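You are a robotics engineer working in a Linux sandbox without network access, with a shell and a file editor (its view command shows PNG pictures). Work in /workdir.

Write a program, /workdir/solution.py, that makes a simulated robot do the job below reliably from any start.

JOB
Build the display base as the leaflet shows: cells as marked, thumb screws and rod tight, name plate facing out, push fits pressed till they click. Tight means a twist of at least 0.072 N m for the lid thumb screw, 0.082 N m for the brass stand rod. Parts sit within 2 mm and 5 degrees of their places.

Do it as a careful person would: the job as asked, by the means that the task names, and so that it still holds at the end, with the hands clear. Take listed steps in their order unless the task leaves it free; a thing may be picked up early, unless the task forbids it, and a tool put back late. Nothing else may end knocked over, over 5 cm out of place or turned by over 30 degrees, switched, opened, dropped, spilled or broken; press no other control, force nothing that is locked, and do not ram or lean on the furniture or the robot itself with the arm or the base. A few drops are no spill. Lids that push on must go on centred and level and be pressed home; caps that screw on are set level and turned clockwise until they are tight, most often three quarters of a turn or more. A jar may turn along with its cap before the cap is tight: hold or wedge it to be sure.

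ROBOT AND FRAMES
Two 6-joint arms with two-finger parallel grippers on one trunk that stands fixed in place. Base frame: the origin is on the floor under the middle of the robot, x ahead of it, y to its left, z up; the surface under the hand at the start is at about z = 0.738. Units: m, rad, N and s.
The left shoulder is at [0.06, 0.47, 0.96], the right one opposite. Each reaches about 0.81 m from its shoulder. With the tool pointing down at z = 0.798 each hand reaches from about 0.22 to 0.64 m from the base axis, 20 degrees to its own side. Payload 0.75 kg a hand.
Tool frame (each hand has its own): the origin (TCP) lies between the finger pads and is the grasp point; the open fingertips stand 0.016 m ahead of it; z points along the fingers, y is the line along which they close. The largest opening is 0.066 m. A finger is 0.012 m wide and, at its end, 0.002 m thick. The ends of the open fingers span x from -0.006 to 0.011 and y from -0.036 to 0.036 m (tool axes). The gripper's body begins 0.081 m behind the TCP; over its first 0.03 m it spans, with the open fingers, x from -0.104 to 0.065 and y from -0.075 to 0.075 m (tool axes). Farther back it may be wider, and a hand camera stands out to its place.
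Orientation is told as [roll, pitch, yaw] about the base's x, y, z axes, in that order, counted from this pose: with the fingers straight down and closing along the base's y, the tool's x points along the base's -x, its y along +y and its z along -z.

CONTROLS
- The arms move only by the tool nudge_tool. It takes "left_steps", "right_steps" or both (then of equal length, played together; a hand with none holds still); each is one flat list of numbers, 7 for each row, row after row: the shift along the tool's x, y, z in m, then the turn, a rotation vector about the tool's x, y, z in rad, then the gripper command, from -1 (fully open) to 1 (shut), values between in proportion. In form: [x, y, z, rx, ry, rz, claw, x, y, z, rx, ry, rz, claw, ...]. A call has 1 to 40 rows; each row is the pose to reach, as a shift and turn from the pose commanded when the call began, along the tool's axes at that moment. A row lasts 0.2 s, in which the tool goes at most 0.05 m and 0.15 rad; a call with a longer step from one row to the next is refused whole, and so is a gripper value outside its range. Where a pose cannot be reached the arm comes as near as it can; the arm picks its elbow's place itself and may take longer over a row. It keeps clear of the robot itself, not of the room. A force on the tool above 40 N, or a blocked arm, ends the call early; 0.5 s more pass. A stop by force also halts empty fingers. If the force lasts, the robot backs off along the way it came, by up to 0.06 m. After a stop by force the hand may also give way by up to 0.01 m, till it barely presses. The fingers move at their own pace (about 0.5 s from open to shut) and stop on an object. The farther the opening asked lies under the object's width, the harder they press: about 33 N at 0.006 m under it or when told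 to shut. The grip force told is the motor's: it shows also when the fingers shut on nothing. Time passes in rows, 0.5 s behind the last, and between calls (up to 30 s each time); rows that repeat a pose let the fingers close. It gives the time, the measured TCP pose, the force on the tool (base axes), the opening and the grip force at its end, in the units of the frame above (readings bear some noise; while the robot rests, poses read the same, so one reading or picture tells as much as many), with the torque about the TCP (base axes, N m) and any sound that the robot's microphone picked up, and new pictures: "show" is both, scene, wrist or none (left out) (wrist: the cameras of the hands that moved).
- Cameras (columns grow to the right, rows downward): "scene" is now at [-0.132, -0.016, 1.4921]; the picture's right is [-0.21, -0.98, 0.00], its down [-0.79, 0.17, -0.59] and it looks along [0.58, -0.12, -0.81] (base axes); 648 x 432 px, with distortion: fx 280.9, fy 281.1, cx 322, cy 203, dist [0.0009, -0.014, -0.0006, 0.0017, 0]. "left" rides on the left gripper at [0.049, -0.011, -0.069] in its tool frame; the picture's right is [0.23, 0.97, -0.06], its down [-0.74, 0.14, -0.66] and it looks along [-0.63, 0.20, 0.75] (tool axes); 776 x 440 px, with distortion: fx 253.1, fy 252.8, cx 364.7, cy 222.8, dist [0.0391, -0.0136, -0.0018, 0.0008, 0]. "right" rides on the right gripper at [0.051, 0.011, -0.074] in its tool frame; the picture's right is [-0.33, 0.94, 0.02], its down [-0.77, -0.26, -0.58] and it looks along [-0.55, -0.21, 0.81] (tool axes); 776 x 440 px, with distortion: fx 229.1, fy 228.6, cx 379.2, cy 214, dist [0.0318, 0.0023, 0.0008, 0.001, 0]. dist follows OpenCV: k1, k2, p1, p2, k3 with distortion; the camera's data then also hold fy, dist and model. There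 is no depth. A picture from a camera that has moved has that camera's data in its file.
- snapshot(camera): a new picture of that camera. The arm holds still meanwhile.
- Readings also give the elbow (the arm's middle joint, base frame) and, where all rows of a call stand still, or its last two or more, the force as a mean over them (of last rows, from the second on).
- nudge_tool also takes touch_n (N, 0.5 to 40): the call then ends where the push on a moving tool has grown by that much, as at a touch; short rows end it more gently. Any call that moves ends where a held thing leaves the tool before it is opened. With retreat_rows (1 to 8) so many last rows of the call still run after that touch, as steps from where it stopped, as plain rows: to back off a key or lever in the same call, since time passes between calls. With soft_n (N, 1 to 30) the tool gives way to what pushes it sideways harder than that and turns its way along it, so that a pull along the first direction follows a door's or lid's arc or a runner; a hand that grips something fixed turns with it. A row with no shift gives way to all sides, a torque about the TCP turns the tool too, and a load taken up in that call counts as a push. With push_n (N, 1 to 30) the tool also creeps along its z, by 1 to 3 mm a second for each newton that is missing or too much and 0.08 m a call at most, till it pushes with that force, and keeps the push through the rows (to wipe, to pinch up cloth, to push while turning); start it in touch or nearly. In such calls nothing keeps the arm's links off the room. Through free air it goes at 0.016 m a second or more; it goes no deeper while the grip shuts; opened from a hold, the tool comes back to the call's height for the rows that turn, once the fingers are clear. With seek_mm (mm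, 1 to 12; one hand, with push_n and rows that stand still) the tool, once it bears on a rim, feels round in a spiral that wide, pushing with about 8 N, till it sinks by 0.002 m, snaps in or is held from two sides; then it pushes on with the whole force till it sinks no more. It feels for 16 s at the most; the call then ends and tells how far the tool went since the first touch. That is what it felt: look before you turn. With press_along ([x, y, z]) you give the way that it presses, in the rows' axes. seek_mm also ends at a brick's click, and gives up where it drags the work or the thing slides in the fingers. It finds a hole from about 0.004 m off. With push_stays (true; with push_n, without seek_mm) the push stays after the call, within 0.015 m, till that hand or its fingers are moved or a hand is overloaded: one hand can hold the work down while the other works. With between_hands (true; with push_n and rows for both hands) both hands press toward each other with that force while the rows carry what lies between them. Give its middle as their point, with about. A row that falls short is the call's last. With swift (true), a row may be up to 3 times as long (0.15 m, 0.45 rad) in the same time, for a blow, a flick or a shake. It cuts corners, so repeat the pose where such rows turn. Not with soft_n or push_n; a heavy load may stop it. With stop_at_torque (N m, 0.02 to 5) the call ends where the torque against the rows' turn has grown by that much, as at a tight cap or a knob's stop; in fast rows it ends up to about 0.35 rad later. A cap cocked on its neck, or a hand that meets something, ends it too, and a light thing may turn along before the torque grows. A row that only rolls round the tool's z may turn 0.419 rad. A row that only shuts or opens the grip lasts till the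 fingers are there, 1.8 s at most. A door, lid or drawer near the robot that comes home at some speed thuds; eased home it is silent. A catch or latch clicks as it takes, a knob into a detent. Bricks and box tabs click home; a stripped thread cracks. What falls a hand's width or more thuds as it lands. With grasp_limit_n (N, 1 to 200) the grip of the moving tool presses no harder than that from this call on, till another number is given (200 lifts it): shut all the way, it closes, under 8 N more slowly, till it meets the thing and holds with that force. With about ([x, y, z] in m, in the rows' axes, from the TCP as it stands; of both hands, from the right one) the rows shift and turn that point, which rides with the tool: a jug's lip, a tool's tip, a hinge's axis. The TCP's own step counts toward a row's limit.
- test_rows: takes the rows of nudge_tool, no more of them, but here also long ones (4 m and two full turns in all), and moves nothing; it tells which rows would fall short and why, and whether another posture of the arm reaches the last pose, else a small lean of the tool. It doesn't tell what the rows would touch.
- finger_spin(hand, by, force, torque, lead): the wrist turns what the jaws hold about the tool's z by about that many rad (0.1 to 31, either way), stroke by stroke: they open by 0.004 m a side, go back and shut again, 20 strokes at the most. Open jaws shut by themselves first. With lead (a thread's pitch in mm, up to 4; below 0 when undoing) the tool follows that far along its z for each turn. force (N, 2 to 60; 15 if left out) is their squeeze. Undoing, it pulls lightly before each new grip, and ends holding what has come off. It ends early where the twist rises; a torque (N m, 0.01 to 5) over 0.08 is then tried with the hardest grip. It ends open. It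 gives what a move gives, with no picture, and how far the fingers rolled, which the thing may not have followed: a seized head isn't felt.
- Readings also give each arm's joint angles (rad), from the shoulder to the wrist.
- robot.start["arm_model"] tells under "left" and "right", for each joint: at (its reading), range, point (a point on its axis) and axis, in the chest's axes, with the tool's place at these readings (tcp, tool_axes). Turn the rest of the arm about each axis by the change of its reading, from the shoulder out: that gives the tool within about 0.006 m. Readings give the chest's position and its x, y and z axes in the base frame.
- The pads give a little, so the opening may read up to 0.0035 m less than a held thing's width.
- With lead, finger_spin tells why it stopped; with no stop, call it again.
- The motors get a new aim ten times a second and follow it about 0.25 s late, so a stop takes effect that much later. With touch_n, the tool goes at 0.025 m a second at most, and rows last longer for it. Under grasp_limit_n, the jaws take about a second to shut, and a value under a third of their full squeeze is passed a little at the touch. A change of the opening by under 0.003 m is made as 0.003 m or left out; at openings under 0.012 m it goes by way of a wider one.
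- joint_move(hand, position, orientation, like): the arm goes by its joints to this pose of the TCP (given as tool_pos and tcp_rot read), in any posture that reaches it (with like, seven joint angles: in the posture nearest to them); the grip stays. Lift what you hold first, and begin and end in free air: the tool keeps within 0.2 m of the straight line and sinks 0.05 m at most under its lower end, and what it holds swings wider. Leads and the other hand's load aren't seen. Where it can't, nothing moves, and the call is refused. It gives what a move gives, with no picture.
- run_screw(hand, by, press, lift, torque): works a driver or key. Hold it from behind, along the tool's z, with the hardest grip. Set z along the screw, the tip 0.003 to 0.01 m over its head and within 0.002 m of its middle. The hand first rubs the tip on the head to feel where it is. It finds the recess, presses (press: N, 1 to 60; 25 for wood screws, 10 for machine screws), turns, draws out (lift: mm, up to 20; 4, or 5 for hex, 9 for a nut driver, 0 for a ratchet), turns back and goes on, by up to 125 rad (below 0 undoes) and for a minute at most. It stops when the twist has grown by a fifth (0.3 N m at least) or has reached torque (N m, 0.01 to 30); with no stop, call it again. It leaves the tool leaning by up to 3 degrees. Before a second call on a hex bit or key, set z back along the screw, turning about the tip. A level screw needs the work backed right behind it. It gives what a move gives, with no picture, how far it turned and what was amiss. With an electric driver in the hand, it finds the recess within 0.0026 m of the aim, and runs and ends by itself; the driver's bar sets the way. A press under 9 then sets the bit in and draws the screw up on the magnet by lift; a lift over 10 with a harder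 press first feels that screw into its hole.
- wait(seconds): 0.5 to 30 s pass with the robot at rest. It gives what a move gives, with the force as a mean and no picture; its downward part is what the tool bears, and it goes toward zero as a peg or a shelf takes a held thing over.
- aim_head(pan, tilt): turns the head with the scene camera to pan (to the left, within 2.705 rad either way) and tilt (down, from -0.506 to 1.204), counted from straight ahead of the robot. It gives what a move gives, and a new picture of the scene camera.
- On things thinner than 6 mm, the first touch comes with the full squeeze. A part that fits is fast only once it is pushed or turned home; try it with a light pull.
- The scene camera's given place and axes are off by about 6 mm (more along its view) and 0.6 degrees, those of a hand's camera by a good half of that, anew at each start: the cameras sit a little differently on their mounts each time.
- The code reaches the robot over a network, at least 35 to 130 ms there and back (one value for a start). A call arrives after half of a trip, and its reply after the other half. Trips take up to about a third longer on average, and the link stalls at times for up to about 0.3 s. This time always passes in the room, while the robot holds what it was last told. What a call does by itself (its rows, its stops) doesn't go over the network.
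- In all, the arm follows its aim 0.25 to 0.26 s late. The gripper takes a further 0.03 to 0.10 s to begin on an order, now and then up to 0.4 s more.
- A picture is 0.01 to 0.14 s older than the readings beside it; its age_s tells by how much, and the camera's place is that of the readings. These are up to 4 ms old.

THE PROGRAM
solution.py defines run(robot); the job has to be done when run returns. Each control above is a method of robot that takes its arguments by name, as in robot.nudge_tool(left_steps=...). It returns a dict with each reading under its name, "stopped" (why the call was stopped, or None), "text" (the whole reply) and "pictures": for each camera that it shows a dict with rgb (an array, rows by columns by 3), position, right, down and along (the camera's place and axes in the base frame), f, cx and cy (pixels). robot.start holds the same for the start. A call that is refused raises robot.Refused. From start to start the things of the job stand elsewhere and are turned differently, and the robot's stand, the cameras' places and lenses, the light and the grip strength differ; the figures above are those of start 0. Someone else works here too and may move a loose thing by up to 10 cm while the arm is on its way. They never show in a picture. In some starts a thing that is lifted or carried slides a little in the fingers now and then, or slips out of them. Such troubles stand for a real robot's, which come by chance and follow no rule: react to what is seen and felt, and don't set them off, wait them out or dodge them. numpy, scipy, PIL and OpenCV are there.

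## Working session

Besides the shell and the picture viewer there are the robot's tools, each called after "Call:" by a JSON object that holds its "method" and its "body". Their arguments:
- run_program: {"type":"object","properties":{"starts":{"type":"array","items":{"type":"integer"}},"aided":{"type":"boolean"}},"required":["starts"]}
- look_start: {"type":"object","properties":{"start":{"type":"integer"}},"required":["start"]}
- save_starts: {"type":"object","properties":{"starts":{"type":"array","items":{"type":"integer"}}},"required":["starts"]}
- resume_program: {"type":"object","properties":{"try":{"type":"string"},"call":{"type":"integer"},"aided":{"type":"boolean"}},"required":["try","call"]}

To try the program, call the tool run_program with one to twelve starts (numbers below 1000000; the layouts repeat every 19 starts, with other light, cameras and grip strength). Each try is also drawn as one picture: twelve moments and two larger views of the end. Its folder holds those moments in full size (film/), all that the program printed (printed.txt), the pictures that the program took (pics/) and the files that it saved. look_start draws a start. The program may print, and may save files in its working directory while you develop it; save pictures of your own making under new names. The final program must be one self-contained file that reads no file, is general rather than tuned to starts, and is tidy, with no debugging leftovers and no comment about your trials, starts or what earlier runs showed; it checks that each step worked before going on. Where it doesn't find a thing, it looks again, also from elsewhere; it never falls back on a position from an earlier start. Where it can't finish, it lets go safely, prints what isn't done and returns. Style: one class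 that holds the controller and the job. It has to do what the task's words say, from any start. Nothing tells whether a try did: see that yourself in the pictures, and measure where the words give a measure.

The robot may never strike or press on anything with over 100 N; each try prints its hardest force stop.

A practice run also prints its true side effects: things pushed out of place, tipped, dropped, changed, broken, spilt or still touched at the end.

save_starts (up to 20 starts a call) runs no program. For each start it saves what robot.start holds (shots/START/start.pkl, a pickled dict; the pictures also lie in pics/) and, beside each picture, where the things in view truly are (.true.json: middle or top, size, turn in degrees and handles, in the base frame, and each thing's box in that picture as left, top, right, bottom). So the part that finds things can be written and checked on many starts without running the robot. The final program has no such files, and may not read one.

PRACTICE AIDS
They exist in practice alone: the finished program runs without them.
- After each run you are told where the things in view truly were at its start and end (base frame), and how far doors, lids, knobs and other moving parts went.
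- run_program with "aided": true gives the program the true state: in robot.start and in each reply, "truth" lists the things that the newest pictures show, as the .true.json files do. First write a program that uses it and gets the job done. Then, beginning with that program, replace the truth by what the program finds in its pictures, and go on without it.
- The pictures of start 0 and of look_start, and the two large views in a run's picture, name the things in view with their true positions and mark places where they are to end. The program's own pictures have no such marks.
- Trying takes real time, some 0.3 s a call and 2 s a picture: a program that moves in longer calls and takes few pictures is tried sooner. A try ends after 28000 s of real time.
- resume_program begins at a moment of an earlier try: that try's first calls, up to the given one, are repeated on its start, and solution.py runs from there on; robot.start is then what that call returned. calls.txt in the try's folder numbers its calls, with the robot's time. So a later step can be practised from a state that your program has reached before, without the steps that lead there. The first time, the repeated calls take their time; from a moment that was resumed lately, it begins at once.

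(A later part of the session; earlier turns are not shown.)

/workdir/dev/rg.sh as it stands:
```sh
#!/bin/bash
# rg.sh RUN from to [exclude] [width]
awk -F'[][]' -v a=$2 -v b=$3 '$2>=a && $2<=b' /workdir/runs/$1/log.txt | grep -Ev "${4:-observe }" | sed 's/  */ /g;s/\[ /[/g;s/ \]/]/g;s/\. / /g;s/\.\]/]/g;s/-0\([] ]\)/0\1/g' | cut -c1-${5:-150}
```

```bash
cd /workdir && cat dev/tw.sh; cat dev/devrun.py | head -150; bash dev/rg.sh 047_start129 770 840 | cut -c1-220 | head -90
```

```text
#!/bin/bash
for d in /workdir/runs/$1_start*; do echo -n "== ${d##*start}"; grep -E "SWING|NOTE" $d/log.txt | sed 's/TRUE.*yaw/yaw/' | awk '/SWING/{printf "\n%s %s/%s:",$1,$4,$6;h=""} /NOTE/{if($3!=h){printf " |%.1f(%d)",$3,$9;h=$3} printf " %d",$4*100+.5}'; echo; done
from hooks import *
m=module(os.path.abspath('built.py'));globals().update({k:v for k,v in vars(m).items() if k[0]!='_'})
U=np.array([1e3,1e3,1e3,57.3,57.3,57.3]);np.set_printoptions(precision=1)
sys.path.insert(0,'/workdir');from mont import mont
CROPS=[];T0=time.time()
def slim(views): return [Record(**{**{k:x for k,x in vars(v).items() if k not in('grid','depth','stuff','marks')},'rgb':v.rgb.round().astype(np.uint8),'log':None,'arm':v.arm.hand}) for v in views]
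def crop(v,c,half,things=(),others=(),size=300,gamma=1,label=''):
    u=project(v,c);h=half*v.f[0]/apply(inv(v.pose),c)[2];k=size/(2*h);R=-np.eye(2)
    A=np.c_[k*R,size/2-k*R@u]
    im=cv2.warpAffine(v.rgb[...,::-1].astype(np.float32),A,(size,size),flags=cv2.INTER_CUBIC)
    im=(255*(im.clip(0,255)/255)**gamma).astype(np.uint8)
    for th,col in zip((things,others),((0,255,0),(255,255,0))):
      if th:
        for p in visible_edges(v,th,others if th is things else things,max(1.2,8/k)).pixel@A[:,:2].T+A[:,2]: cv2.circle(im,tuple(int(round(x*8)) for x in p),4,col,-1,cv2.LINE_AA,3)
    cv2.putText(im,label,(3,13),0,.45,(0,255,255),1)
    return im
def dump(im,name):
    os.makedirs('crops',exist_ok=True);cv2.imwrite(f'crops/{len(CROPS):03d}_{name}.jpg',im);CROPS.append(name)
NAME={'lid':'base lid','plate':'name plate','cell':'battery cell','board':'dimmer board','flasher':'flasher module','screw':'lid thumb screw','cap':'dimmer cap','lamp':'uplight lamp','rod':'brass stand rod','mount':'hull mount'}
class Dev(Builder):
    def L(s,*a): log(f'[{s.robot.n}]',*[round(float(x),2) if isinstance(x,float) else x for x in a])
    def twist(s,arm,*a):
        r=super().twist(arm,*a);p=s.in_work;s.L('NOTE',float((p.pose-s.goal(p.step))[2,3]*1e3),'%.3f'%r,'tip z %.1f'%(apply(s.tool(arm),TIP)[2]*1e3),s.tr(p));return r
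    def recognise(s,view,part):
        P=part.pose;M=pose(p=part.model.middle);super().recognise(view,part);d=step_between(P@M,part.pose@M)*U
        if norm(d[:3])>3: s.L('MOVED',part.kind,d)
    def tr(s,part):
        T=[t for t in getattr(s.robot,'seen',[]) if 'centre' in t];box=[t for t in T if t['name']=='display base box'];T=[t for t in T if t['name']==NAME[part.kind]]
        if not(T and box): return ''
        box=box[0];t=min(T,key=lambda t:norm(np.array(t['centre'])-apply(s.kit@part.pose,part.model.middle)));K=pose(rz(box['yaw']*DEG),(*box['centre'][:2],box['foot_top_z'][0]))
        return f"TRUE {apply(inv(K),t['centre'])*1e3} yaw {t['yaw']} tilt {t['tilt']} box {box['centre'][:2]} {box['yaw']}"
    def st(s,n,arm):
        p=arm.load
        if p and p.plan.final: s.L('>>',n,step_between(s.goal(p.plan.step)@p.plan.twin,s.tool(arm)@p.in_hand)*U,'w %.1f'%(arm.width*1e3),'F',arm.wrench[:3],'FAST'*p.fast)
        else: s.L('>>',n,apply(s.tool(arm),TIP)*1e3,'w %.1f'%(arm.width*1e3),'F',arm.wrench[:3])
    def follow(s,arm,path,**kw):
        q0=arm.q
        try: super().follow(arm,path,**kw)
        finally:
            with open('joints.pkl','ab') as f: pickle.dump(dict(n=s.robot.n,hand=arm.hand,q0=q0,before=[q0,*path][-2],goal=path[-1],q=arm.q,aim=arm.aim,rows=len(path),free=kw.get('free',True),astray=arm.astray,load=arm.load and arm.load.kind,wrench=arm.wrench),f)
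            s.L('follow',arm.hand[0],len(path),'to',s.tool(arm)[:3,3]*1e3,'miss',step_between(s.tool(arm,path[-1]),s.tool(arm))*U,'F',arm.wrench[:3])
    def bear(s,arm,path,forces,*a,**kw):
        try: super().bear(arm,path,forces,*a,**kw)
        finally: s.st(sys._getframe(1).f_code.co_name+' %.0f'%-np.array(forces)[-1][2],arm)
    def lower(s,arm,*a): s.st('above',arm);super().lower(arm,*a);s.st('lowered',arm)
    def grip(s,arm,w): super().grip(arm,w);s.L('grip %.1f -> %.1f'%(w*1e3,arm.width*1e3),s.robot.last[arm.hand+'_grip_force'])
    def pick(s,part,plan):
        s.L('PICK',part.kind,plan.arm.hand,'cost',float(plan.cost),plan.final,plan.grasp.point*1e3,float(plan.depth*1e3),'tilt',[round(math.asin(s.grasp_pose(plan.grasp,S,0)[2,0])/DEG) for S in (plan.start,plan.end)],'at',part.pose[:3,3]*1e3);r=super().pick(part,plan);r or s.L('REPLAN');return r
    def insert(s,arm): save(s);super().insert(arm)
    def seated(s,views,part):
        r=super().seated(views,part);G=s.goal(part.step);s.L('SEATED',r,step_between(G,part.pose)[:3]*1e3,'tilt %.1f'%(math.acos(min(1,G[:3,2]@part.pose[:3,2]))/DEG),s.tr(part));return r
    def say(s,e): s.L('SETBACK',e,'<'.join(f.name for f in traceback.extract_tb(e.__traceback__)[::-1] if 'built' in f.filename))
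    def poke(s,part): s.L('POKE',part.kind);return super().poke(part)
    def swing(s,part):
        save(s);a,arc=super().swing(part);s.L('SWING',a.hand,len(arc)*5,'tilt',round(math.asin(arc[0][2,0])/DEG),'z',round(arc[0][2,3]*1e3));return a,arc
    def place(s,step):
        s.L('=====',[x is step for x in s.steps].index(True),step.kind,'t %.0f'%(time.time()-T0),'sim %.0f'%s.robot.last['clock']);save(s);super().place(step)
    def search(s,views,*a):
        if not views: return
        n=len(s.parts);pickle.dump(slim(views),open(f'views_{s.robot.n}.pkl','wb'));save(s,f's{s.robot.n}');super().search(views,*a);s.L('SEARCH',len(views),[(p.kind,*(apply(p.pose,p.model.middle)*1e3).round().astype(int).tolist()) for p in s.parts[n:]])
    def look(s,arm):
        v=super().look(arm);os.makedirs('v',exist_ok=True);cv2.imwrite(f'v/{s.robot.n:04d}.jpg',v.rgb[...,::-1].round().astype(np.uint8),[1,97,cv2.IMWRITE_JPEG_SAMPLING_FACTOR,cv2.IMWRITE_JPEG_SAMPLING_FACTOR_444])
        pickle.dump(dict(view={**vars(v),'rgb':None,'log':None,'valid':np.packbits(v.valid),'arm':arm.hand,'cover':None},scale=s.scale,things=[(t.kind,v.tool@t.in_hand if t is arm.load else t.pose,t is arm.load,bool(getattr(t,'step',0))) for t in (s.mat,s.box,*s.parts)]),open(f'v/{s.robot.n:04d}.pkl','wb'));return v
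    def calibrate(s,arm,view):
        A=s.tool(arm);g=super().calibrate(arm,view);s.L('calib',g,step_between(A,s.tool(arm))*U,'scale %.4f'%s.scale);return g
    def refit(s,views,thing,*a):
        T,share=super().refit(views,thing,*a);M=pose(p=thing.model.middle);d=step_between(thing.pose@M,T@M);held=thing is views[0].arm.load
        if held: R=views[0].tool[:3,:3].T;d=np.r_[R@d[:3],R@d[3:]]
        s.L('held' if held else 'fit',thing.kind,'%.2f'%share,s._res.count,d*U,'crop',len(CROPS))
        dump(crop(views[0],(T@M)[:3,3],max(.028,.6*norm(thing.model.high-thing.model.low)),[(thing.model,T)],s.scenery(thing),340,.8,f'{len(CROPS)} [{s.robot.n}] {thing.kind} {share:.2f}'),thing.kind)
        return T,share
    def track(s,view,group,*a):
        P=group[0].pose;A=view.tool;r=super().track(view,group,*a);s.L('observe',group[0].kind,'%.2f'%r.share,r.count,(step_between(P,group[0].pose)*U)[[0,1,5]],(step_between(A,view.tool)*U)[2:5]);return r
    def find_again(s,*a): P=s.box.pose;r=super().find_again(*a);s.L('AGAIN',r,(step_between(P,s.box.pose)*U)[[0,1,5]]);return r
    def entered(s,arm):
        r=super().entered(arm);p=arm.load;s.L('ENTERED',r,step_between(s.goal(p.plan.step)@p.plan.twin,s.tool(arm)@p.in_hand)*U,s.tr(p));return r
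    def match(s,*a): s._res=super().match(*a);return s._res
    def listen(s,reply):
        x=[l for l in reply.get('text','').splitlines() if l[:5] not in ('left_','left ','right','chest','clock','head ','taken','stops') and 'pic' not in l.lower()]
        if x and hasattr(s,'kit'): s.L('TEXT',' | '.join(x)[:300])
        return super().listen(reply)
    def read_marks(s,views):
        super().read_marks(views);s.L('MARKS',[round(x.place[0,2]) for x in s.steps[:3]])
    def lettering(s,*a):
        r=super().lettering(*a);s.L('LETTERS',a[-1],'%.3f %.3f'%tuple(r));return r
    def send(s,arm,*a,**k):
        try: super().send(arm,*a,**k)
        finally:
            with open('sends.pkl','ab') as f: pickle.dump(dict(n=s.robot.n,hand=arm.hand,q=arm.q,aim=arm.aim,wrench=arm.wrench,astray=arm.astray,by=[sys._getframe(i).f_code.co_name for i in (1,3)]),f)
    def read_plate(s,plate): super().read_plate(plate);s.L('PLATE text faces',-plate.pose[:3,1],'up',plate.pose[:3,2])
    def route(s,part,goal):
        t=time.process_time();r=super().route(part,goal)
        if not r or time.process_time()-t>5: s.L('ROUTE',part.kind,bool(r),'cpu %.0f'%(time.process_time()-t))
        if not r: save(s,f'r{s.robot.n}')
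        return r
def resume(robot,run,n):
    global T0;T0=time.time()
    b=restore(Dev,robot,f'/workdir/runs/{run}/state_{n}.pkl',int(str(n).lstrip('rs')))
    b.squeeze=getattr(b,"squeeze",0.)
    bp,mp=b.box.pose,b.mat.pose;b.set_scale(b.scale);b.box.pose,b.mat.pose=bp,mp
    for old in b.steps:
        new=min((x for x in STEPS if x.kind==old.kind),key=lambda x:norm(x.place[:2,3]-old.place[:2,3]));old.place=new.place
    for p in b.parts: p.model=solid(PART_SHAPES[p.kind],b.scale);p.relays=getattr(p,"relays",0);p.twists=getattr(p,"twists",[])
    return b
START=int(os.getcwd().split('start')[-1]) if 'start' in os.getcwd() else 0
def go(b,f=None,skip=(),patience=3,limit=5400):
    m.PATIENCE=patience;failed=[]
    try:
        if not b.parts: b.take_stock()
        b.steps=[x for x in b.steps if x.kind not in skip]
        if f: f()
        while not f and b.undone() and time.time()-T0<limit:
            try: b.build()
            except Exception: log(traceback.format_exc()[-900:]);failed.append('CRASH')
            if b.undone():
                x,p=b.undone()[0];failed.append(x.kind);b.L('GIVE UP',x.kind);b.free_hands()
                if p: p.fast=True
                else: b.steps=[y for y in b.steps if y is not x and y.support!=x.kind and not (x.kind=='lid' and y.kind in('cap','mount'))]
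        if not f: b.withdraw()
    except Exception: log(traceback.format_exc()[-900:]);failed.append('CRASH')
    save(b);print('calls',b.robot.n,'real %.0f'%(time.time()-T0),'wall %.0f'%b.robot.wall,'cpu %.0f'%time.process_time(),'failed',failed,'undone',[x.kind for x,_ in b.undone()],'setbacks',open('log.txt').read().count('SETBACK'))
[770] follow r 24 to [6.8 -5.9 133.1] miss [0 -0.1 0.3 0.1 -0.2 -0.4] F [-10 -5.6 0.3]
[771] fit rod 0.93 168 [-0.1 0 -0.3 0 -0.1 0] crop 148
[772] grip 0.0 -> 10.0 33.4
[773] >> twist 2 [3 -5.2 117.6] w 10.0 F [-5 -8.4 2.5]
[773] NOTE 1.21 -0.059 tip z 117.6 TRUE [0 0 83] yaw -72.0 tilt 0 box [0.514, -0.022] -95.0
[774] >> press 0 [3.2 -5.3 117.7] w 10.0 F [2.4 3.5 -4.4]
[775] follow r 24 to [7.3 -7.1 132.6] miss [-0.1 -0.6 -0.2 -0.1 -0.2 -0.2] F [-9.6 -7.1 -0.2]
[776] fit rod 0.92 166 [-0.1 0 -0.3 0 -0.1 0] crop 149
[777] grip 0.0 -> 10.0 32.9
[778] >> twist 2 [3.2 -5.5 117] w 10.0 F [-4.5 -7.9 2.6]
[778] NOTE 0.9 -0.049 tip z 117.0 TRUE [0 0 82] yaw -178.0 tilt 0 box [0.514, -0.022] -95.0
[779] >> press 0 [3.2 -5.4 117] w 10.0 F [-1.2 -1.8 1.3]
[780] follow r 24 to [7.1 -6.6 132.9] miss [-0.3 -0.4 0 0.1 0 -0.2] F [-8.5 -4.9 -0.7]
[781] fit rod 0.92 165 [-0.1 -0.1 -0.2 0 -0.1 0] crop 150
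[782] grip 0.0 -> 10.0 33.3
[783] >> twist 2 [3.1 -5.4 116.6] w 10.0 F [-4.3 -7.1 2.4]
[783] NOTE 0.66 0.016 tip z 116.6 TRUE [0 0 82] yaw 112.0 tilt 0 box [0.514, -0.022] -95.0
[784] >> press 0 [3.2 -5.4 116.7] w 10.0 F [1.1 -1 -2.8]
[785] follow r 24 to [7 -6.8 132.1] miss [-0.4 -0.4 -0.7 -0.1 -0.1 0.1] F [-8.2 -5.7 0.7]
[786] fit rod 0.95 165 [-0.1 -0.1 -0.1 -0.1 -0.1 0] crop 151
[787] grip 0.0 -> 10.0 33.0
[788] >> twist 2 [2.9 -5.8 115.9] w 9.5 F [-5.8 -8.6 1.3]
[788] NOTE 0.52 0.006 tip z 115.9 TRUE [0 0 82] yaw 111.0 tilt 0 box [0.514, -0.022] -95.0
[789] >> press 0 [3 -5.8 116] w 9.5 F [-3.5 -7.7 -3.9]
[790] follow r 24 to [7.2 -7.3 133.2] miss [-0.3 -1 0.3 0.1 -0.1 -0.3] F [-9.9 -7.3 0]
[791] fit rod 0.94 163 [-0.1 0 -0.1 0 -0.1 0] crop 152
[792] grip 0.0 -> 10.0 33.4
[793] >> twist 2 [3.8 -5.3 116.9] w 9.7 F [-4.1 -5.9 3]
[793] NOTE 0.44 -0.038 tip z 116.9 TRUE [0 0 82] yaw 111.0 tilt 0 box [0.513, -0.022] -95.0
[794] >> press 0 [3.9 -5.2 116.8] w 9.7 F [-3.3 -4.9 -0.3]
[795] follow r 24 to [7.8 -7.1 132.6] miss [0 -0.5 -0.3 0.2 0.1 0.4] F [-3.9 -3.1 1.8]
[796] fit rod 0.93 164 [-0.1 -0.1 0 -0.1 -0.1 0] crop 153
[797] grip 0.0 -> 10.0 32.9
[798] >> twist 2 [3.7 -5.4 116.2] w 9.7 F [-3 -6.9 1.5]
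[798] NOTE 0.42 0.010 tip z 116.2 TRUE [0 0 82] yaw 110.0 tilt 0 box [0.513, -0.022] -95.0
[799] >> press 0 [3.8 -6 116.5] w 9.5 F [-2 -6 -2.2]
[800] follow r 24 to [7.3 -7.5 131.6] miss [-0.2 -1 -1.3 -0.1 -0.2 0] F [-8.5 -7.1 -0.1]
[801] fit rod 0.91 164 [-0.1 -0.1 0 -0.1 -0.1 0] crop 154
[802] grip 0.0 -> 10.0 33.2
[803] >> twist 2 [4 -6.3 116.2] w 10.0 F [-4.9 -7.5 2.9]
[803] NOTE 0.38 0.016 tip z 116.2 TRUE [0 0 82] yaw 110.0 tilt 0 box [0.513, -0.023] -94.0
[804] >> press 0 [4.2 -6.4 116.3] w 10.0 F [-2.1 -5.4 -2.9]
[805] follow r 24 to [7.3 -7.7 132.8] miss [-0.6 -0.2 0 0.1 0.1 0.4] F [-5.9 -4.9 -0.5]
[806] fit rod 0.94 164 [-0.1 -0.1 0 0 -0.1 0] crop 155
[807] grip 0.0 -> 10.0 32.6
[808] >> twist 2 [3.9 -6.2 116.8] w 10.0 F [-3.2 -6.4 2.1]
[808] NOTE 0.4 0.043 tip z 116.8 TRUE [0 0 82] yaw 109.0 tilt 0 box [0.513, -0.023] -95.0
[809] >> press 0 [4 -6.1 116.7] w 10.0 F [-0.3 -0.7 -0.9]
[810] follow r 24 to [7.3 -7.9 133] miss [-0.7 -0.6 0.1 0 0 0.2] F [-9.7 -6.5 -0.7]
[811] fit rod 0.96 162 [-0.1 -0.1 0 0 -0.1 0] crop 156
[812] grip 0.0 -> 10.0 32.7
[813] >> twist 2 [4.2 -6.4 117] w 10.0 F [-4.7 -7.6 1.7]
[813] NOTE 0.4 0.032 tip z 117.0 TRUE [0 0 82] yaw 109.0 tilt 0 box [0.513, -0.023] -95.0
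[814] >> press 0 [4.3 -6.4 117.1] w 10.0 F [-0.5 -1.5 -0.1]
[815] follow r 24 to [7.4 -7 132.8] miss [-0.8 0.4 -0.1 0.2 -0.2 -0.2] F [-1.4 -1.5 0.6]
[816] fit rod 0.92 162 [-0.1 -0.1 0 0 -0.1 0] crop 157
[817] grip 0.0 -> 10.0 33.1
[818] >> twist 2 [4.2 -7.7 117.1] w 10.0 F [-5.4 -7.6 3.6]
[818] NOTE 0.38 0.007 tip z 117.1 TRUE [0 0 82] yaw 108.0 tilt 0 box [0.513, -0.023] -95.0
[819] >> press 0 [4.2 -7.7 117.2] w 10.0 F [5.6 9.5 1.1]
[820] follow r 24 to [7.6 -7.5 133.6] miss [-0.6 -0.3 0.7 0.1 0 0] F [-9.5 -8 -0.2]
[821] fit rod 0.93 162 [-0.1 -0.1 0 -0.1 -0.1 0] crop 158
[822] grip 0.0 -> 10.0 33.1
[823] >> twist 2 [4.2 -6.8 116.9] w 10.0 F [-5.8 -8.9 3.2]
[823] NOTE 0.39 0.029 tip z 116.9 TRUE [0 0 82] yaw 108.0 tilt 0 box [0.513, -0.023] -95.0
[824] >> press 0 [4.3 -6.7 117] w 10.0 F [-0.7 -2 1.3]
[825] follow r 24 to [7.5 -7.3 132.8] miss [-0.8 0.1 -0.1 0 -0.2 -0.2] F [-9.6 -7.3 -0.1]
[826] fit rod 0.92 162 [0 -0.1 0 -0.1 0 0] crop 159
[827] grip 0.0 -> 10.0 33.0
[828] >> twist 2 [4 -7.8 116.8] w 10.0 F [-5.5 -8.4 3.8]
[828] NOTE 0.39 0.019 tip z 116.8 TRUE [0 0 82] yaw 107.0 tilt 0 box [0.513, -0.023] -95.0
[829] >> press 0 [4.1 -7.7 116.8] w 10.0 F [5.5 9.3 2.8]
[830] follow r 24 to [8 -7.8 133] miss [-0.2 -0.4 0.2 0 -0.3 0.1] F [-9.9 -7.3 -0.4]
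[831] fit rod 0.93 162 [0 -0.1 0 -0.1 0 0] crop 160
[832] grip 0.0 -> 10.0 33.2
[833] >> twist 2 [4.2 -6.8 116.7] w 10.0 F [-5.4 -8.8 3.9]
[833] NOTE 0.4 0.058 tip z 116.7 TRUE [0 0 82] yaw 107.0 tilt 0 box [0.513, -0.023] -95.0
[834] >> press 0 [4.2 -6.6 116.6] w 10.0 F [2.7 5.9 2.7]
[835] follow r 3 to [4 -13 132] miss [0 0 0 0 0 0] F [-0.4 -1.2 0.4]
[836] follow r 6 to [2.6 -28.9 152.1] miss [-0.9 -1.2 -0.1 -0.3 0.3 0] F [7.6 9.8 -2.3]
[837] follow r 6 to [2.6 -29 182.4] miss [0 -0.2 0.3 -0.3 0 0.2] F [0.7 2.1 -3.4]
[837] ===== 13 mount t 2980 sim 1968
[837] PICK mount left cost 1.0 True [0 0 16.3] 6.0 tilt [-37, -38] at [-80.3 100.3 0.2]
[838] follow r 25 to [525.8 -236.5 283.3] miss [-0.6 0.2 0.3 -0.2 -0.1 -0.1] F [3.8 -0.1 1.8]
[839] follow l 23 to [-82.8 97.5 71] miss [-0.6 -0.4 -0.9 0 0.1 -0.1] F [-7.4 6.6 1.3]
[840] fit mount 0.88 153 [-3 -2.1 -0.1 0.2 0 0] crop 161
[840] MOVED mount [-3 -2.1 -0.1 0.2 0 0]
```

```bash
cd /workdir && cat src/n_look.py
```

```text
    # ------------------------------------------------------------ looking

    def look(self, arm):
        """A new picture from a hand's camera, placed where the camera truly is."""
        view = make_view(self.listen(self.robot.snapshot(camera=arm.hand))["pictures"][arm.hand])
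        self.place_view(arm, view, arm.q, arm.width)
        return view

    def place_view(self, arm, view, q, width):
        view.arm, view.q, view.width, view.tool = arm, q, width, self.tool(arm, q)
        view.pose, view.cover = view.tool @ self.mount(arm), fingers_at(view.tool, width)

    def sighting_miss(self, arm, sighting, errors):
        """How far a camera pose that was measured lies from the one that the errors give."""
        camera, stretch = self.mount(arm, errors), 1.0
        if sighting.q is not None:
            camera = self.tool(arm, sighting.q, errors) @ camera
            stretch = arm.scale * (1 + errors[24]) / sighting.scale
        pivot = pose(p=stretch * sighting.pivot)
        return step_between(pivot, camera @ inv(pose(sighting.camera, stretch * sighting.camera[:3, 3])) @ pivot)

    def sighting_slopes(self, arm, sighting, steps):
        miss = self.sighting_miss(arm, sighting, arm.errors)
        return miss, np.array([100 * (self.sighting_miss(arm, sighting, arm.errors + step / 100) - miss) for step in steps.T]).T

    def calibrate(self, arm, view):
        """Learns from where a picture shows the fingers and the kit how the arm's readings err."""
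        known = [(self.box.model, self.box.pose), (self.mat.model, self.mat.pose)]
        ray = unit(view.tool[:3, 3] - view.pose[:3, 3])
        trials = ((None, moved_view(view, inv(view.tool)), fingers_at(np.eye(4), view.width), [], np.zeros(3)),
                  (view.q, view, known, self.scenery(self.box, self.mat), view.pose[:3, 3] - ray * view.pose[2, 3] / ray[2]))
        trials[0][1].cover = []
        for q, seen, things, others, pivot in trials:
            sighting = Record(q=q, camera=seen.pose, pivot=pivot, scale=self.scale)
            slopes = self.sighting_slopes(arm, sighting, arm.doubt)[1]
            doubt = np.linalg.cholesky(slopes @ slopes.T + spread(1, 0.3) ** 2)
            for rough in (1, 0.3):
                result = fit([moved_view(seen, sighting.camera @ inv(seen.pose))], things, others, pivot,
                             rough * doubt + (1 - rough) * spread(1.5, 0.5))
                sighting.camera = inv(result.move) @ sighting.camera
            good = result.share > 0.55 and result.count > 60
            if good:
                sighting.weights = np.linalg.inv(np.linalg.cholesky(result.covariance + spread(0.2, 0.06) ** 2))
                arm.sightings.append(sighting)
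        for _ in range(2):
            weight, pull = np.eye(len(arm.sizes)), arm.errors / (arm.sizes + 1e-12)
            for sighting in arm.sightings:
                miss, slopes = (sighting.weights @ a for a in self.sighting_slopes(arm, sighting, np.diag(arm.sizes)))
                trust = 1 / (1 + miss @ miss / 20) if hasattr(sighting, "used") else 1.0
                weight, pull, sighting.used = weight + trust * slopes.T @ slopes, pull + trust * slopes.T @ miss, True
            arm.errors = arm.errors - arm.sizes * np.linalg.solve(weight, pull)
        arm.doubt = arm.sizes[:, None] * np.linalg.cholesky(np.linalg.inv(weight))
        if arm.sizes[24]:
            self.set_scale(arm.scale * (1 + arm.errors[24]))
        return good

    def set_scale(self, scale):
        self.scale = scale
        self.mat = Record(kind="mat", model=solid(mat_shapes(), scale), pose=np.eye(4))
        self.box = Record(kind="box", model=solid(box_shapes(), scale), pose=np.eye(4))

    def vantage(self, arm, point, distance, lowest, earlier=(), way=-UP):
        """A pose of the tool from which its camera sees a point about that way, unlike the earlier postures given."""
        random, mount, options = self.random, self.mount(arm), []
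        sight = unit(mount[:3, :3] @ (0, -0.3, 1) * (1, 0.3, 1))
        for _ in range(500):
            R = turn(np.r_[random.normal(size=2) * 0.35, 0]) @ rz(random.uniform(0, 2 * math.pi)) @ POINTING_DOWN
            far = distance * random.uniform(1, 1.25)
            T = pose(R, point - R @ (mount[:3, 3] + far * sight))
            q = self.joints(arm, T)
            if q is not None and T[2, 3] > lowest and R[2, 2] < -0.7:
                novelty = min([norm((q - other) * (1, 1, 1, 2, 1, 0.7)) for other in earlier] + [1.3])
                cost = -5 * R @ sight @ way + 2 * far / distance - novelty + 0.1 * norm(q - arm.q) + 3 * max(0.7 - q[2], 0)
                options.append((cost, len(options), T))
        for _, _, T in sorted(options):
            if self.clearance(arm, T, 0.03) >= 0.025:
                return T
        return None

    def reach(self, arm, T):
        """Tries to take the open hand to a vantage point."""
        if T is None:
            return False
        try:
            self.open_to(arm, OPENING)
            self.travel(arm, T)
        except Setback as setback:
            self.say(setback)
            return False
        return True

    def survey(self):
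        """Finds the kit from the head, then looks it over with both hands, which also calibrates them."""
        for arm in self.arms.values():
            arm.mount = inv(arm.read) @ make_view(self.robot.start["pictures"][arm.hand]).pose
            self.jump(arm, pose(POINTING_DOWN, PARK[arm.hand]))
            arm.parked = True
        for pan, tilt in ((-0.1, 0.9), (0.2, 1.0), (-0.4, 0.8)):
            view = make_view(self.take(self.robot.aim_head(pan=pan, tilt=tilt))["pictures"]["scene"])
            self.kit, scale, share = find_kit(view)
            if share > 0.45:
                break
        else:
            raise Setback("the kit is not to be seen")
        self.set_scale(scale)
        self.furniture = find_leaflet(moved_view(view, inv(self.kit)))
        views = []
        for hand, side in (("right", 1), ("left", -1)):
            arm = self.call_up(self.arms[hand])
            arm.scale = self.scale
            arm.sizes[24] *= not views
            postures, good = [], 0
            for x, y in SURVEY_SPOTS:
                T = self.vantage(arm, np.array([side * x, y, 0]) * MM, 0.26, 0.2 if good else 0.23, postures)
                if self.reach(arm, T):
                    postures.append(arm.q)
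                    views.append(self.look(arm))
                    good += self.calibrate(arm, views[-1])
            if good < 3:
                raise Setback(f"the {hand} hand's camera does not make out the kit")
            arm.scale, arm.sizes[24], arm.errors[24] = self.scale, 0, 0
        for view in views:
            self.place_view(view.arm, view, view.q, view.width)
        return views

    def search(self, views, last=None):
        """Adds the missing parts that the views show to those that are known; less proof will do where one was last."""
        for view in views:
            expect(view, self.scenery() + self.furniture)
        for kind in MAIN_COLOURS:
            wanted = COUNTS[kind] - sum(part.kind == kind for part in self.parts)
            model = solid(PART_SHAPES[kind], self.scale)
            for find in find_parts(views, kind, model, self.scenery() + self.furniture, wanted)[:wanted] if wanted else []:
                expected = last is not None and norm((apply(find.pose, model.middle) - last)[:2]) < 0.03
                if find.score > (0.65 if kind == "plate" else 0.7 if expected else 0.78):
                    self.parts.append(Record(kind=kind, model=model, pose=find.pose, step=None, fast=False, relays=0,
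                                             twists=[], read=kind != "plate"))
                    for view in views:
                        expect_too(view, model, find.pose)

    def look_round(self, arm, points, distance, way=-UP, lowest=0.0):
        """Pictures of some points, each in another posture."""
        views, lowest = [], max(lowest, 0.5 * distance * way[2] ** 2)
        for point in points:
            T = self.vantage(self.call_up(arm), point, distance, lowest, [view.q for view in views], way)
            if self.reach(arm, T):
                views.append(self.observe(arm, needs_box=False))
        return views

    def read_marks(self, views):
        """Turns each cell's place so that its copper end lies on the orange mark in its bay."""
        for step in self.steps[:COUNTS["cell"]]:
            ends = apply(self.goal(step), np.array([(6.6, 0, 18), (6.6, 0, -18)]) * self.scale * MM)
            redness = [at_pixels(view.log, project(view, ends)) @ (1, 0, -1) for view in views
                       if in_sight(view, ends, project(view, ends)).all()]
            if sum(np.sign(plus - minus) for plus, minus in redness) < 0:
                step.place = step.place @ pose(rx(math.pi))

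    def lettering(self, view, plate, side):
        """How dark the marks are on the lower and on the upper half of one of the plate's faces."""
        x, z = np.meshgrid(np.arange(-26, 26.1, 0.5), np.r_[6:11, 14:19])
        points = apply(plate.pose, np.stack([x, np.full_like(x, 1.5 * side), z], -1) * plate.model.unit)
        yellow = between_pixels(view.log, project(view, points))[..., :2].mean(-1)
        return np.median((ndimage.grey_closing(yellow, (1, 15)) - yellow)[:, 8:-8], 1).reshape(2, -1).mean(1)

    def read_plate(self, plate):
        """Looks at the plate's faces and turns its pose so that the name is on its -y side and upright."""
        middle, readings = apply(plate.pose, plate.model.middle), []
        for out in (plate.pose[:3, 1], -plate.pose[:3, 1]):
            for view in self.look_round(self.nearest_arm(middle), [middle], 0.14, -unit(out + UP)) if out[2] > -0.5 else []:
                self.recognise(view, plate)
                facing = unit(view.pose[:3, 3] - apply(plate.pose, plate.model.middle)) @ plate.pose[:3, 1]
                lower, upper = self.lettering(view, plate, np.sign(facing))
                if abs(facing) > 0.3:
                    readings.append(Record(marks=max(lower, upper), back=-np.sign(facing) * plate.pose[:3, 1],
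                                           top=np.sign(upper - lower) * plate.pose[:3, 2]))
        if not readings:
            raise Setback("no camera gets to see the plate's face")
        best = max(readings, key=lambda reading: reading.marks)
        if best.marks < 0.025:
            if any(reading.back @ best.back < 0 for reading in readings):
                raise Setback("the plate shows no name")
            best = Record(back=-best.back, top=UP + plate.pose[:3, 2] / 2)
        side, upright = plate.pose[:3, 1] @ best.back, plate.pose[:3, 2] @ best.top
        flip = rz(math.pi * (side < 0)) @ ry(math.pi * (upright < 0))
        P = shifted(plate.pose, -gap_between([(plate.model, plate.pose)], self.scenery(plate), 0) * UP)
        plate.pose, plate.read = P @ pose(flip, plate.model.middle) @ pose(p=-plate.model.middle), True

    def forget(self, part):
        self.parts = [other for other in self.parts if other is not part]

    def observe(self, arm, needs_box=True):
        """A new picture, which also tells where the mat and the box have slid and how high the hand truly is."""
        view = self.look(arm)
        self.track(view, [self.mat], [self.box, *self.parts], spread((2, 2, 0.6), (0.2, 0.2, 0.4)), 100)
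        away = norm(view.tool[:2, 3] - self.box.pose[:2, 3])
        if away < 0.22 and not (arm.load and arm.load.kind == "lid"):
            built = [self.box, *(part for part in self.parts if part.step)]
            doubt = spread((4, 4, 1.2), (0.4, 0.4, 2))
            at_rod = away < 0.04 and any(thing.kind == "rod" for thing in built)
            result = self.track(view, built, [], doubt, 40 if at_rod else 200 if away < 0.1 else 300)
            if result.share < 0.6 and result.count > 200 and self.find_again(view, built):
                result = self.track(view, built, [], doubt, 200)
            if needs_box and result.share < 0.45 and result.count > 300:
                raise Setback("the box is not where it was")
        return view

    def find_again(self, view, group):
        """Searches a picture widely for the box and all that is built into it."""
        pivot, finds = pose(p=self.box.pose[:3, 3]), []
        for step in self.random.normal(size=(30, 6)) @ spread((25, 25, 0), (0, 0, 9)) * np.linspace(0.5, 2, 30)[:, None]:
            move = stepped(pivot, step) @ inv(pivot)
            result = fit([view], [(thing.model, move @ thing.pose) for thing in group], self.scenery(*group) + self.held(view),
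                         apply(move, pivot[:3, 3]), spread((12, 12, 0), (0, 0, 6)))
            finds.append(Record(share=result.share * (result.count > 200), move=result.move @ move))
        best = max(finds, key=lambda find: find.share)
        for thing in group if best.share > 0.65 else ():
            thing.pose = best.move @ thing.pose
        return best.share > 0.65

    def held(self, view):
        load = view.arm.load
        return [(load.model, view.tool @ load.in_hand)] if load else []

    def track(self, view, group, riders, doubt, fewest):
        """Follows things that slide on their base; what else the picture shows to be amiss is put down to the arm."""
        arm, pivot = view.arm, view.tool[:3, 3] * (1, 1, 0) + 0.02 * UP
        result = self.match([view], group, pivot, doubt, self.held(view))
        if result.share >= 0.6 and result.count >= fewest:
            step = step_between(pose(p=pivot), result.move @ pose(p=pivot))
            slid = stepped(pose(p=pivot), step * (1, 1, 0, 0, 0, 1)) @ pose(p=-pivot)
            for thing in (*group, *riders):
                thing.pose = slid @ thing.pose
            arm.fix = slid @ inv(result.move) @ arm.fix
            self.place_view(arm, view, view.q, view.width)
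        return result

    def match(self, views, group, pivot, doubt, others=(), steps=(), swell=0.0):
        """The best fit for things that move as one: close to where they were, more widely, and after some steps."""
        others = [*self.scenery(*group), *others]

        def fitted(move, rough, search=True):
            things = [(thing.model, move @ thing.pose) for thing in group]
            result = fit(views, things, others, apply(move, pivot), rough * doubt, 2 if steps else 3, search, swell)
            result.move = result.move @ move
            return result

        trials = [(0, fitted(np.eye(4), 0.3)), (0.03, fitted(np.eye(4), 1))]
        trials += [(0.03, fitted(stepped(pose(p=pivot), step) @ pose(p=-pivot), 0.7)) for step in steps]
        if steps:
            trials = [(handicap, fitted(result.move, 0.5, False)) for handicap, result in trials]
        return fitted(max(trials, key=lambda trial: trial[1].closeness - trial[0])[1].move, 0.3, False)

    def refit(self, views, thing, doubt, pivot=None, steps=()):
        """Where pictures show a thing near its known pose, and the share of its edges that they show there."""
        pivot = apply(thing.pose, thing.model.middle if pivot is None else pivot)
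        result = self.match(views, [thing], pivot, doubt, (), steps, swell_of(thing.model))
        return result.move @ thing.pose, result.share
```

```bash
cd /workdir && bash dev/rg.sh 047_start117 497 600 'calib\|observe' | cut -c1-170 | grep -v "follow" | head -90
```

```text
[497] >> press 1 [55.5 21.1 47.9] w 13.2 F [-0.6 -0.1 2]
[498] ===== 10 cap t 1650 sim 1056
[498] PICK cap right cost 0.0 True [0 0 7.6] 5.0 tilt [0, 0] at [212.2 -64.2 0.8]
[500] observe mat 0.96 415 [-0.8 1.1 0] [-0.7 0 0]
[500] observe box 0.74 73 [0 0 0] [0 0 0]
[500] fit cap 0.91 79 [-0.1 -0.2 0 0.1 0.1 0] crop 91
[505] fit cap 0.95 191 [-0.1 0.1 0.1 0.2 0.1 0] crop 92
[506] grip 0.0 -> 17.7 23.8
[508] held cap 0.92 153 [-0.3 0.2 0.5 0 -0.5 0] crop 93
[510] observe mat 0.97 185 [0.2 -0.6 0.1] [-0.6 0 0]
[510] observe box 0.79 659 [0.5 -0.2 -0.1] [-0.3 -0.3 0.1]
[510] held cap 0.90 153 [0 0 0.1 0 0.2 0] crop 94
[512] observe mat 0.99 155 [-0.2 0 0] [0.3 0.3 -0.2]
[512] observe box 0.84 606 [-0.1 0.1 0.1] [-0.3 -0.3 0.2]
[512] held cap 0.92 153 [0 0 0.1 -0.1 0.4 0] crop 95
[515] >> above [-0.8 0.2 15 0.2 0.3 0.5] w 17.7 F [3 3.2 -0.4] 
[519] >> lowered [0.1 1 0.6 0.5 0.1 0] w 17.7 F [-4.8 -4.1 16.4] 
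[520] >> press_home 6 [0.1 0.9 0.8 0.4 0.1 0] w 17.7 F [-1.8 -2.4 13.9] 
[521] >> press_home 9 [0.1 0.8 0.7 0.4 0.1 0] w 17.7 F [-3.7 -2.8 14] 
[522] TEXT heard: snap
[522] >> press_home 12 [0.3 0.5 -0.3 0.1 0 -0.1] w 17.7 F [-3.5 -2.1 17.4] FAST
[523] >> press 1 [0.2 0.3 -0.2 0.2 0 0] w 17.7 F [2.6 1.5 1.5] FAST
[523] ENTERED True [0.2 0.3 -0.2 0.2 0 0] TRUE [43.6 -15.5 41] yaw 137.0 tilt 0 box [0.436, -0.175] -92.0
[524] grip 24.0 -> 23.7 0.1
[525] ===== 11 plate t 1697 sim 1093
[528] observe mat 0.76 160 [0.2 1.8 0.1] [0.1 0.3 -0.1]
[528] fit plate 0.00 0 [0 0 0 0 0 0] crop 96
[528] MOVED plate [67.4 -26.8 2.9 2 13.4 -21.9]
[528] LETTERS 1.0 0.000 0.000
[528] PLATE text faces [0 0 -1] up [0.4 0.9 0]
[528] ROUTE plate True cpu 5
[528] PICK plate left cost 6.33 False [-13.3 0 11.4] -2.5 tilt [8, 7] at [-279.1 18.2 1.9]
[530] observe mat 0.70 266 [-0.3 -0.8 0] [-0.4 0.1 0]
[530] fit plate 0.13 98 [-10.6 4.2 0.1 -0.1 -0.3 8.2] crop 97
[530] MOVED plate [-1.8 -72.3 11.8 -31.9 -134.3 -92.9]
[530] REPLAN
[532] observe mat 0.82 286 [0.1 0.2 0.1] [0.2 -0.1 0]
[532] fit plate 0.54 67 [0 0.6 0 0.1 0 0.6] crop 98
[532] SETBACK the plate is not where it was recognise<read_plate<fetch<place<build
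[533] >> press 0 [-259.8 -50.2 63.4] w 66.0 F [5.3 -4.4 -0.3]
[534] grip 72.0 -> 66.0 0.1
[537] observe mat 0.91 331 [-0.1 -0.5 -0.1] [-0.2 0 0]
[539] observe mat 0.92 343 [0.3 -0.4 -0.1] [0 0 0]
[541] observe mat 0.89 289 [-0.1 -0.1 0] [0.1 0 -0.1]
[541] SEARCH 3 []
[543] observe mat 0.94 265 [0 0 -0.1] [-0.2 0 0]
[543] observe box 0.91 514 [-0.2 -0.1 0.1] [0 0 0.1]
[545] observe mat 0.97 110 [-0.5 -0.7 0] [-0.2 0 -0.1]
[545] observe box 0.90 522 [0.3 0.2 0] [0.2 0 0]
[548] observe mat 0.92 238 [0.5 0.7 0] [-0.2 0 0]
[548] observe box 0.82 376 [-0.4 0 0.1] [0.1 -0.1 0]
[550] observe mat 0.89 369 [-0.5 0.4 0.2] [-0.4 -0.1 0.1]
[552] observe mat 0.87 236 [0.8 -0.3 -0.1] [-0.1 0 0]
[554] observe mat 0.82 161 [0.7 1.7 0] [0.2 0.3 0]
[556] observe mat 0.95 278 [-1.4 -2 -0.1] [0 0.1 0.1]
[558] observe mat 0.91 206 [0 0.3 0] [0 0 0]
[558] observe box 0.92 370 [0.8 -0.4 0] [0.1 0 0.1]
[560] observe mat 0.95 280 [0.7 -0.1 0.1] [-0.2 0 0]
[560] observe box 0.91 467 [-0.8 0.1 -0.1] [-0.1 0 0.1]
[560] SEARCH 9 [('plate', 141, -83, 2)]
[560] ===== 11 plate t 1768 sim 1187
[563] observe mat 1.00 378 [-0.6 0.7 -0.1] [0 0 0]
[563] observe box 0.87 224 [0 0 0] [0 0 0]
[563] fit plate 0.00 0 [0 0 0 0 0 0] crop 99
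[563] MOVED plate [90.5 -41.4 7.4 58.6 -80.4 72.5]
[563] LETTERS 1.0 0.009 0.013
[563] SETBACK no camera gets to see the plate's face read_plate<fetch<place<build
[564] >> press 0 [142.4 -62.8 53.6] w 66.0 F [-1.6 0.5 -0.8]
[565] grip 72.0 -> 66.0 0.1
[568] observe mat 0.91 320 [0.2 -0.6 0] [-0.1 0 0]
[570] observe mat 0.92 309 [-0.8 0 0] [-0.2 -0.1 0]
[572] observe mat 0.94 337 [0.5 0 0] [-0.2 0 0]
[572] SEARCH 3 [('plate', 512, -125, -3)]
[572] ===== 11 plate t 1793 sim 1218
[574] observe mat 0.77 165 [0.5 -1.1 0.1] [0 -0.1 0]
[574] fit plate 0.38 100 [-4.3 -6.6 0.1 -0.1 0 -21.9] crop 100
[574] SETBACK the plate is not where it was recognise<read_plate<fetch<place<build
[575] >> press 0 [483.9 -133.5 59.9] w 66.0 F [0.8 -0.2 1.3]
[576] grip 72.0 -> 66.0 0.2
[579] observe mat 0.76 240 [0.5 0.4 -0.1] [0 0 0]
[581] observe mat 0.72 125 [-0.1 0.6 0] [0 0 0]
[583] observe mat 0.81 36 [0 0 0] [0 0 0]
[583] SEARCH 3 [('plate', 236, -124, 11)]
[583] ===== 11 plate t 1811 sim 1244
[585] observe mat 0.89 259 [-1.9 0.8 -0.1] [-0.3 0.1 -0.1]
[585] fit plate 0.97 78 [-4 0.3 0.1 0.8 -0.4 -1.8] crop 101
[585] MOVED plate [-4 0.3 0.1 0.8 -0.4 -1.8]
[585] LETTERS 1.0 0.000 0.000
[587] observe mat 1.00 297 [2.3 1.4 -0.1] [0.3 0 0]
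[587] fit plate 0.99 79 [-0.5 -1.2 0 0 -0.1 -0.2] crop 102
```

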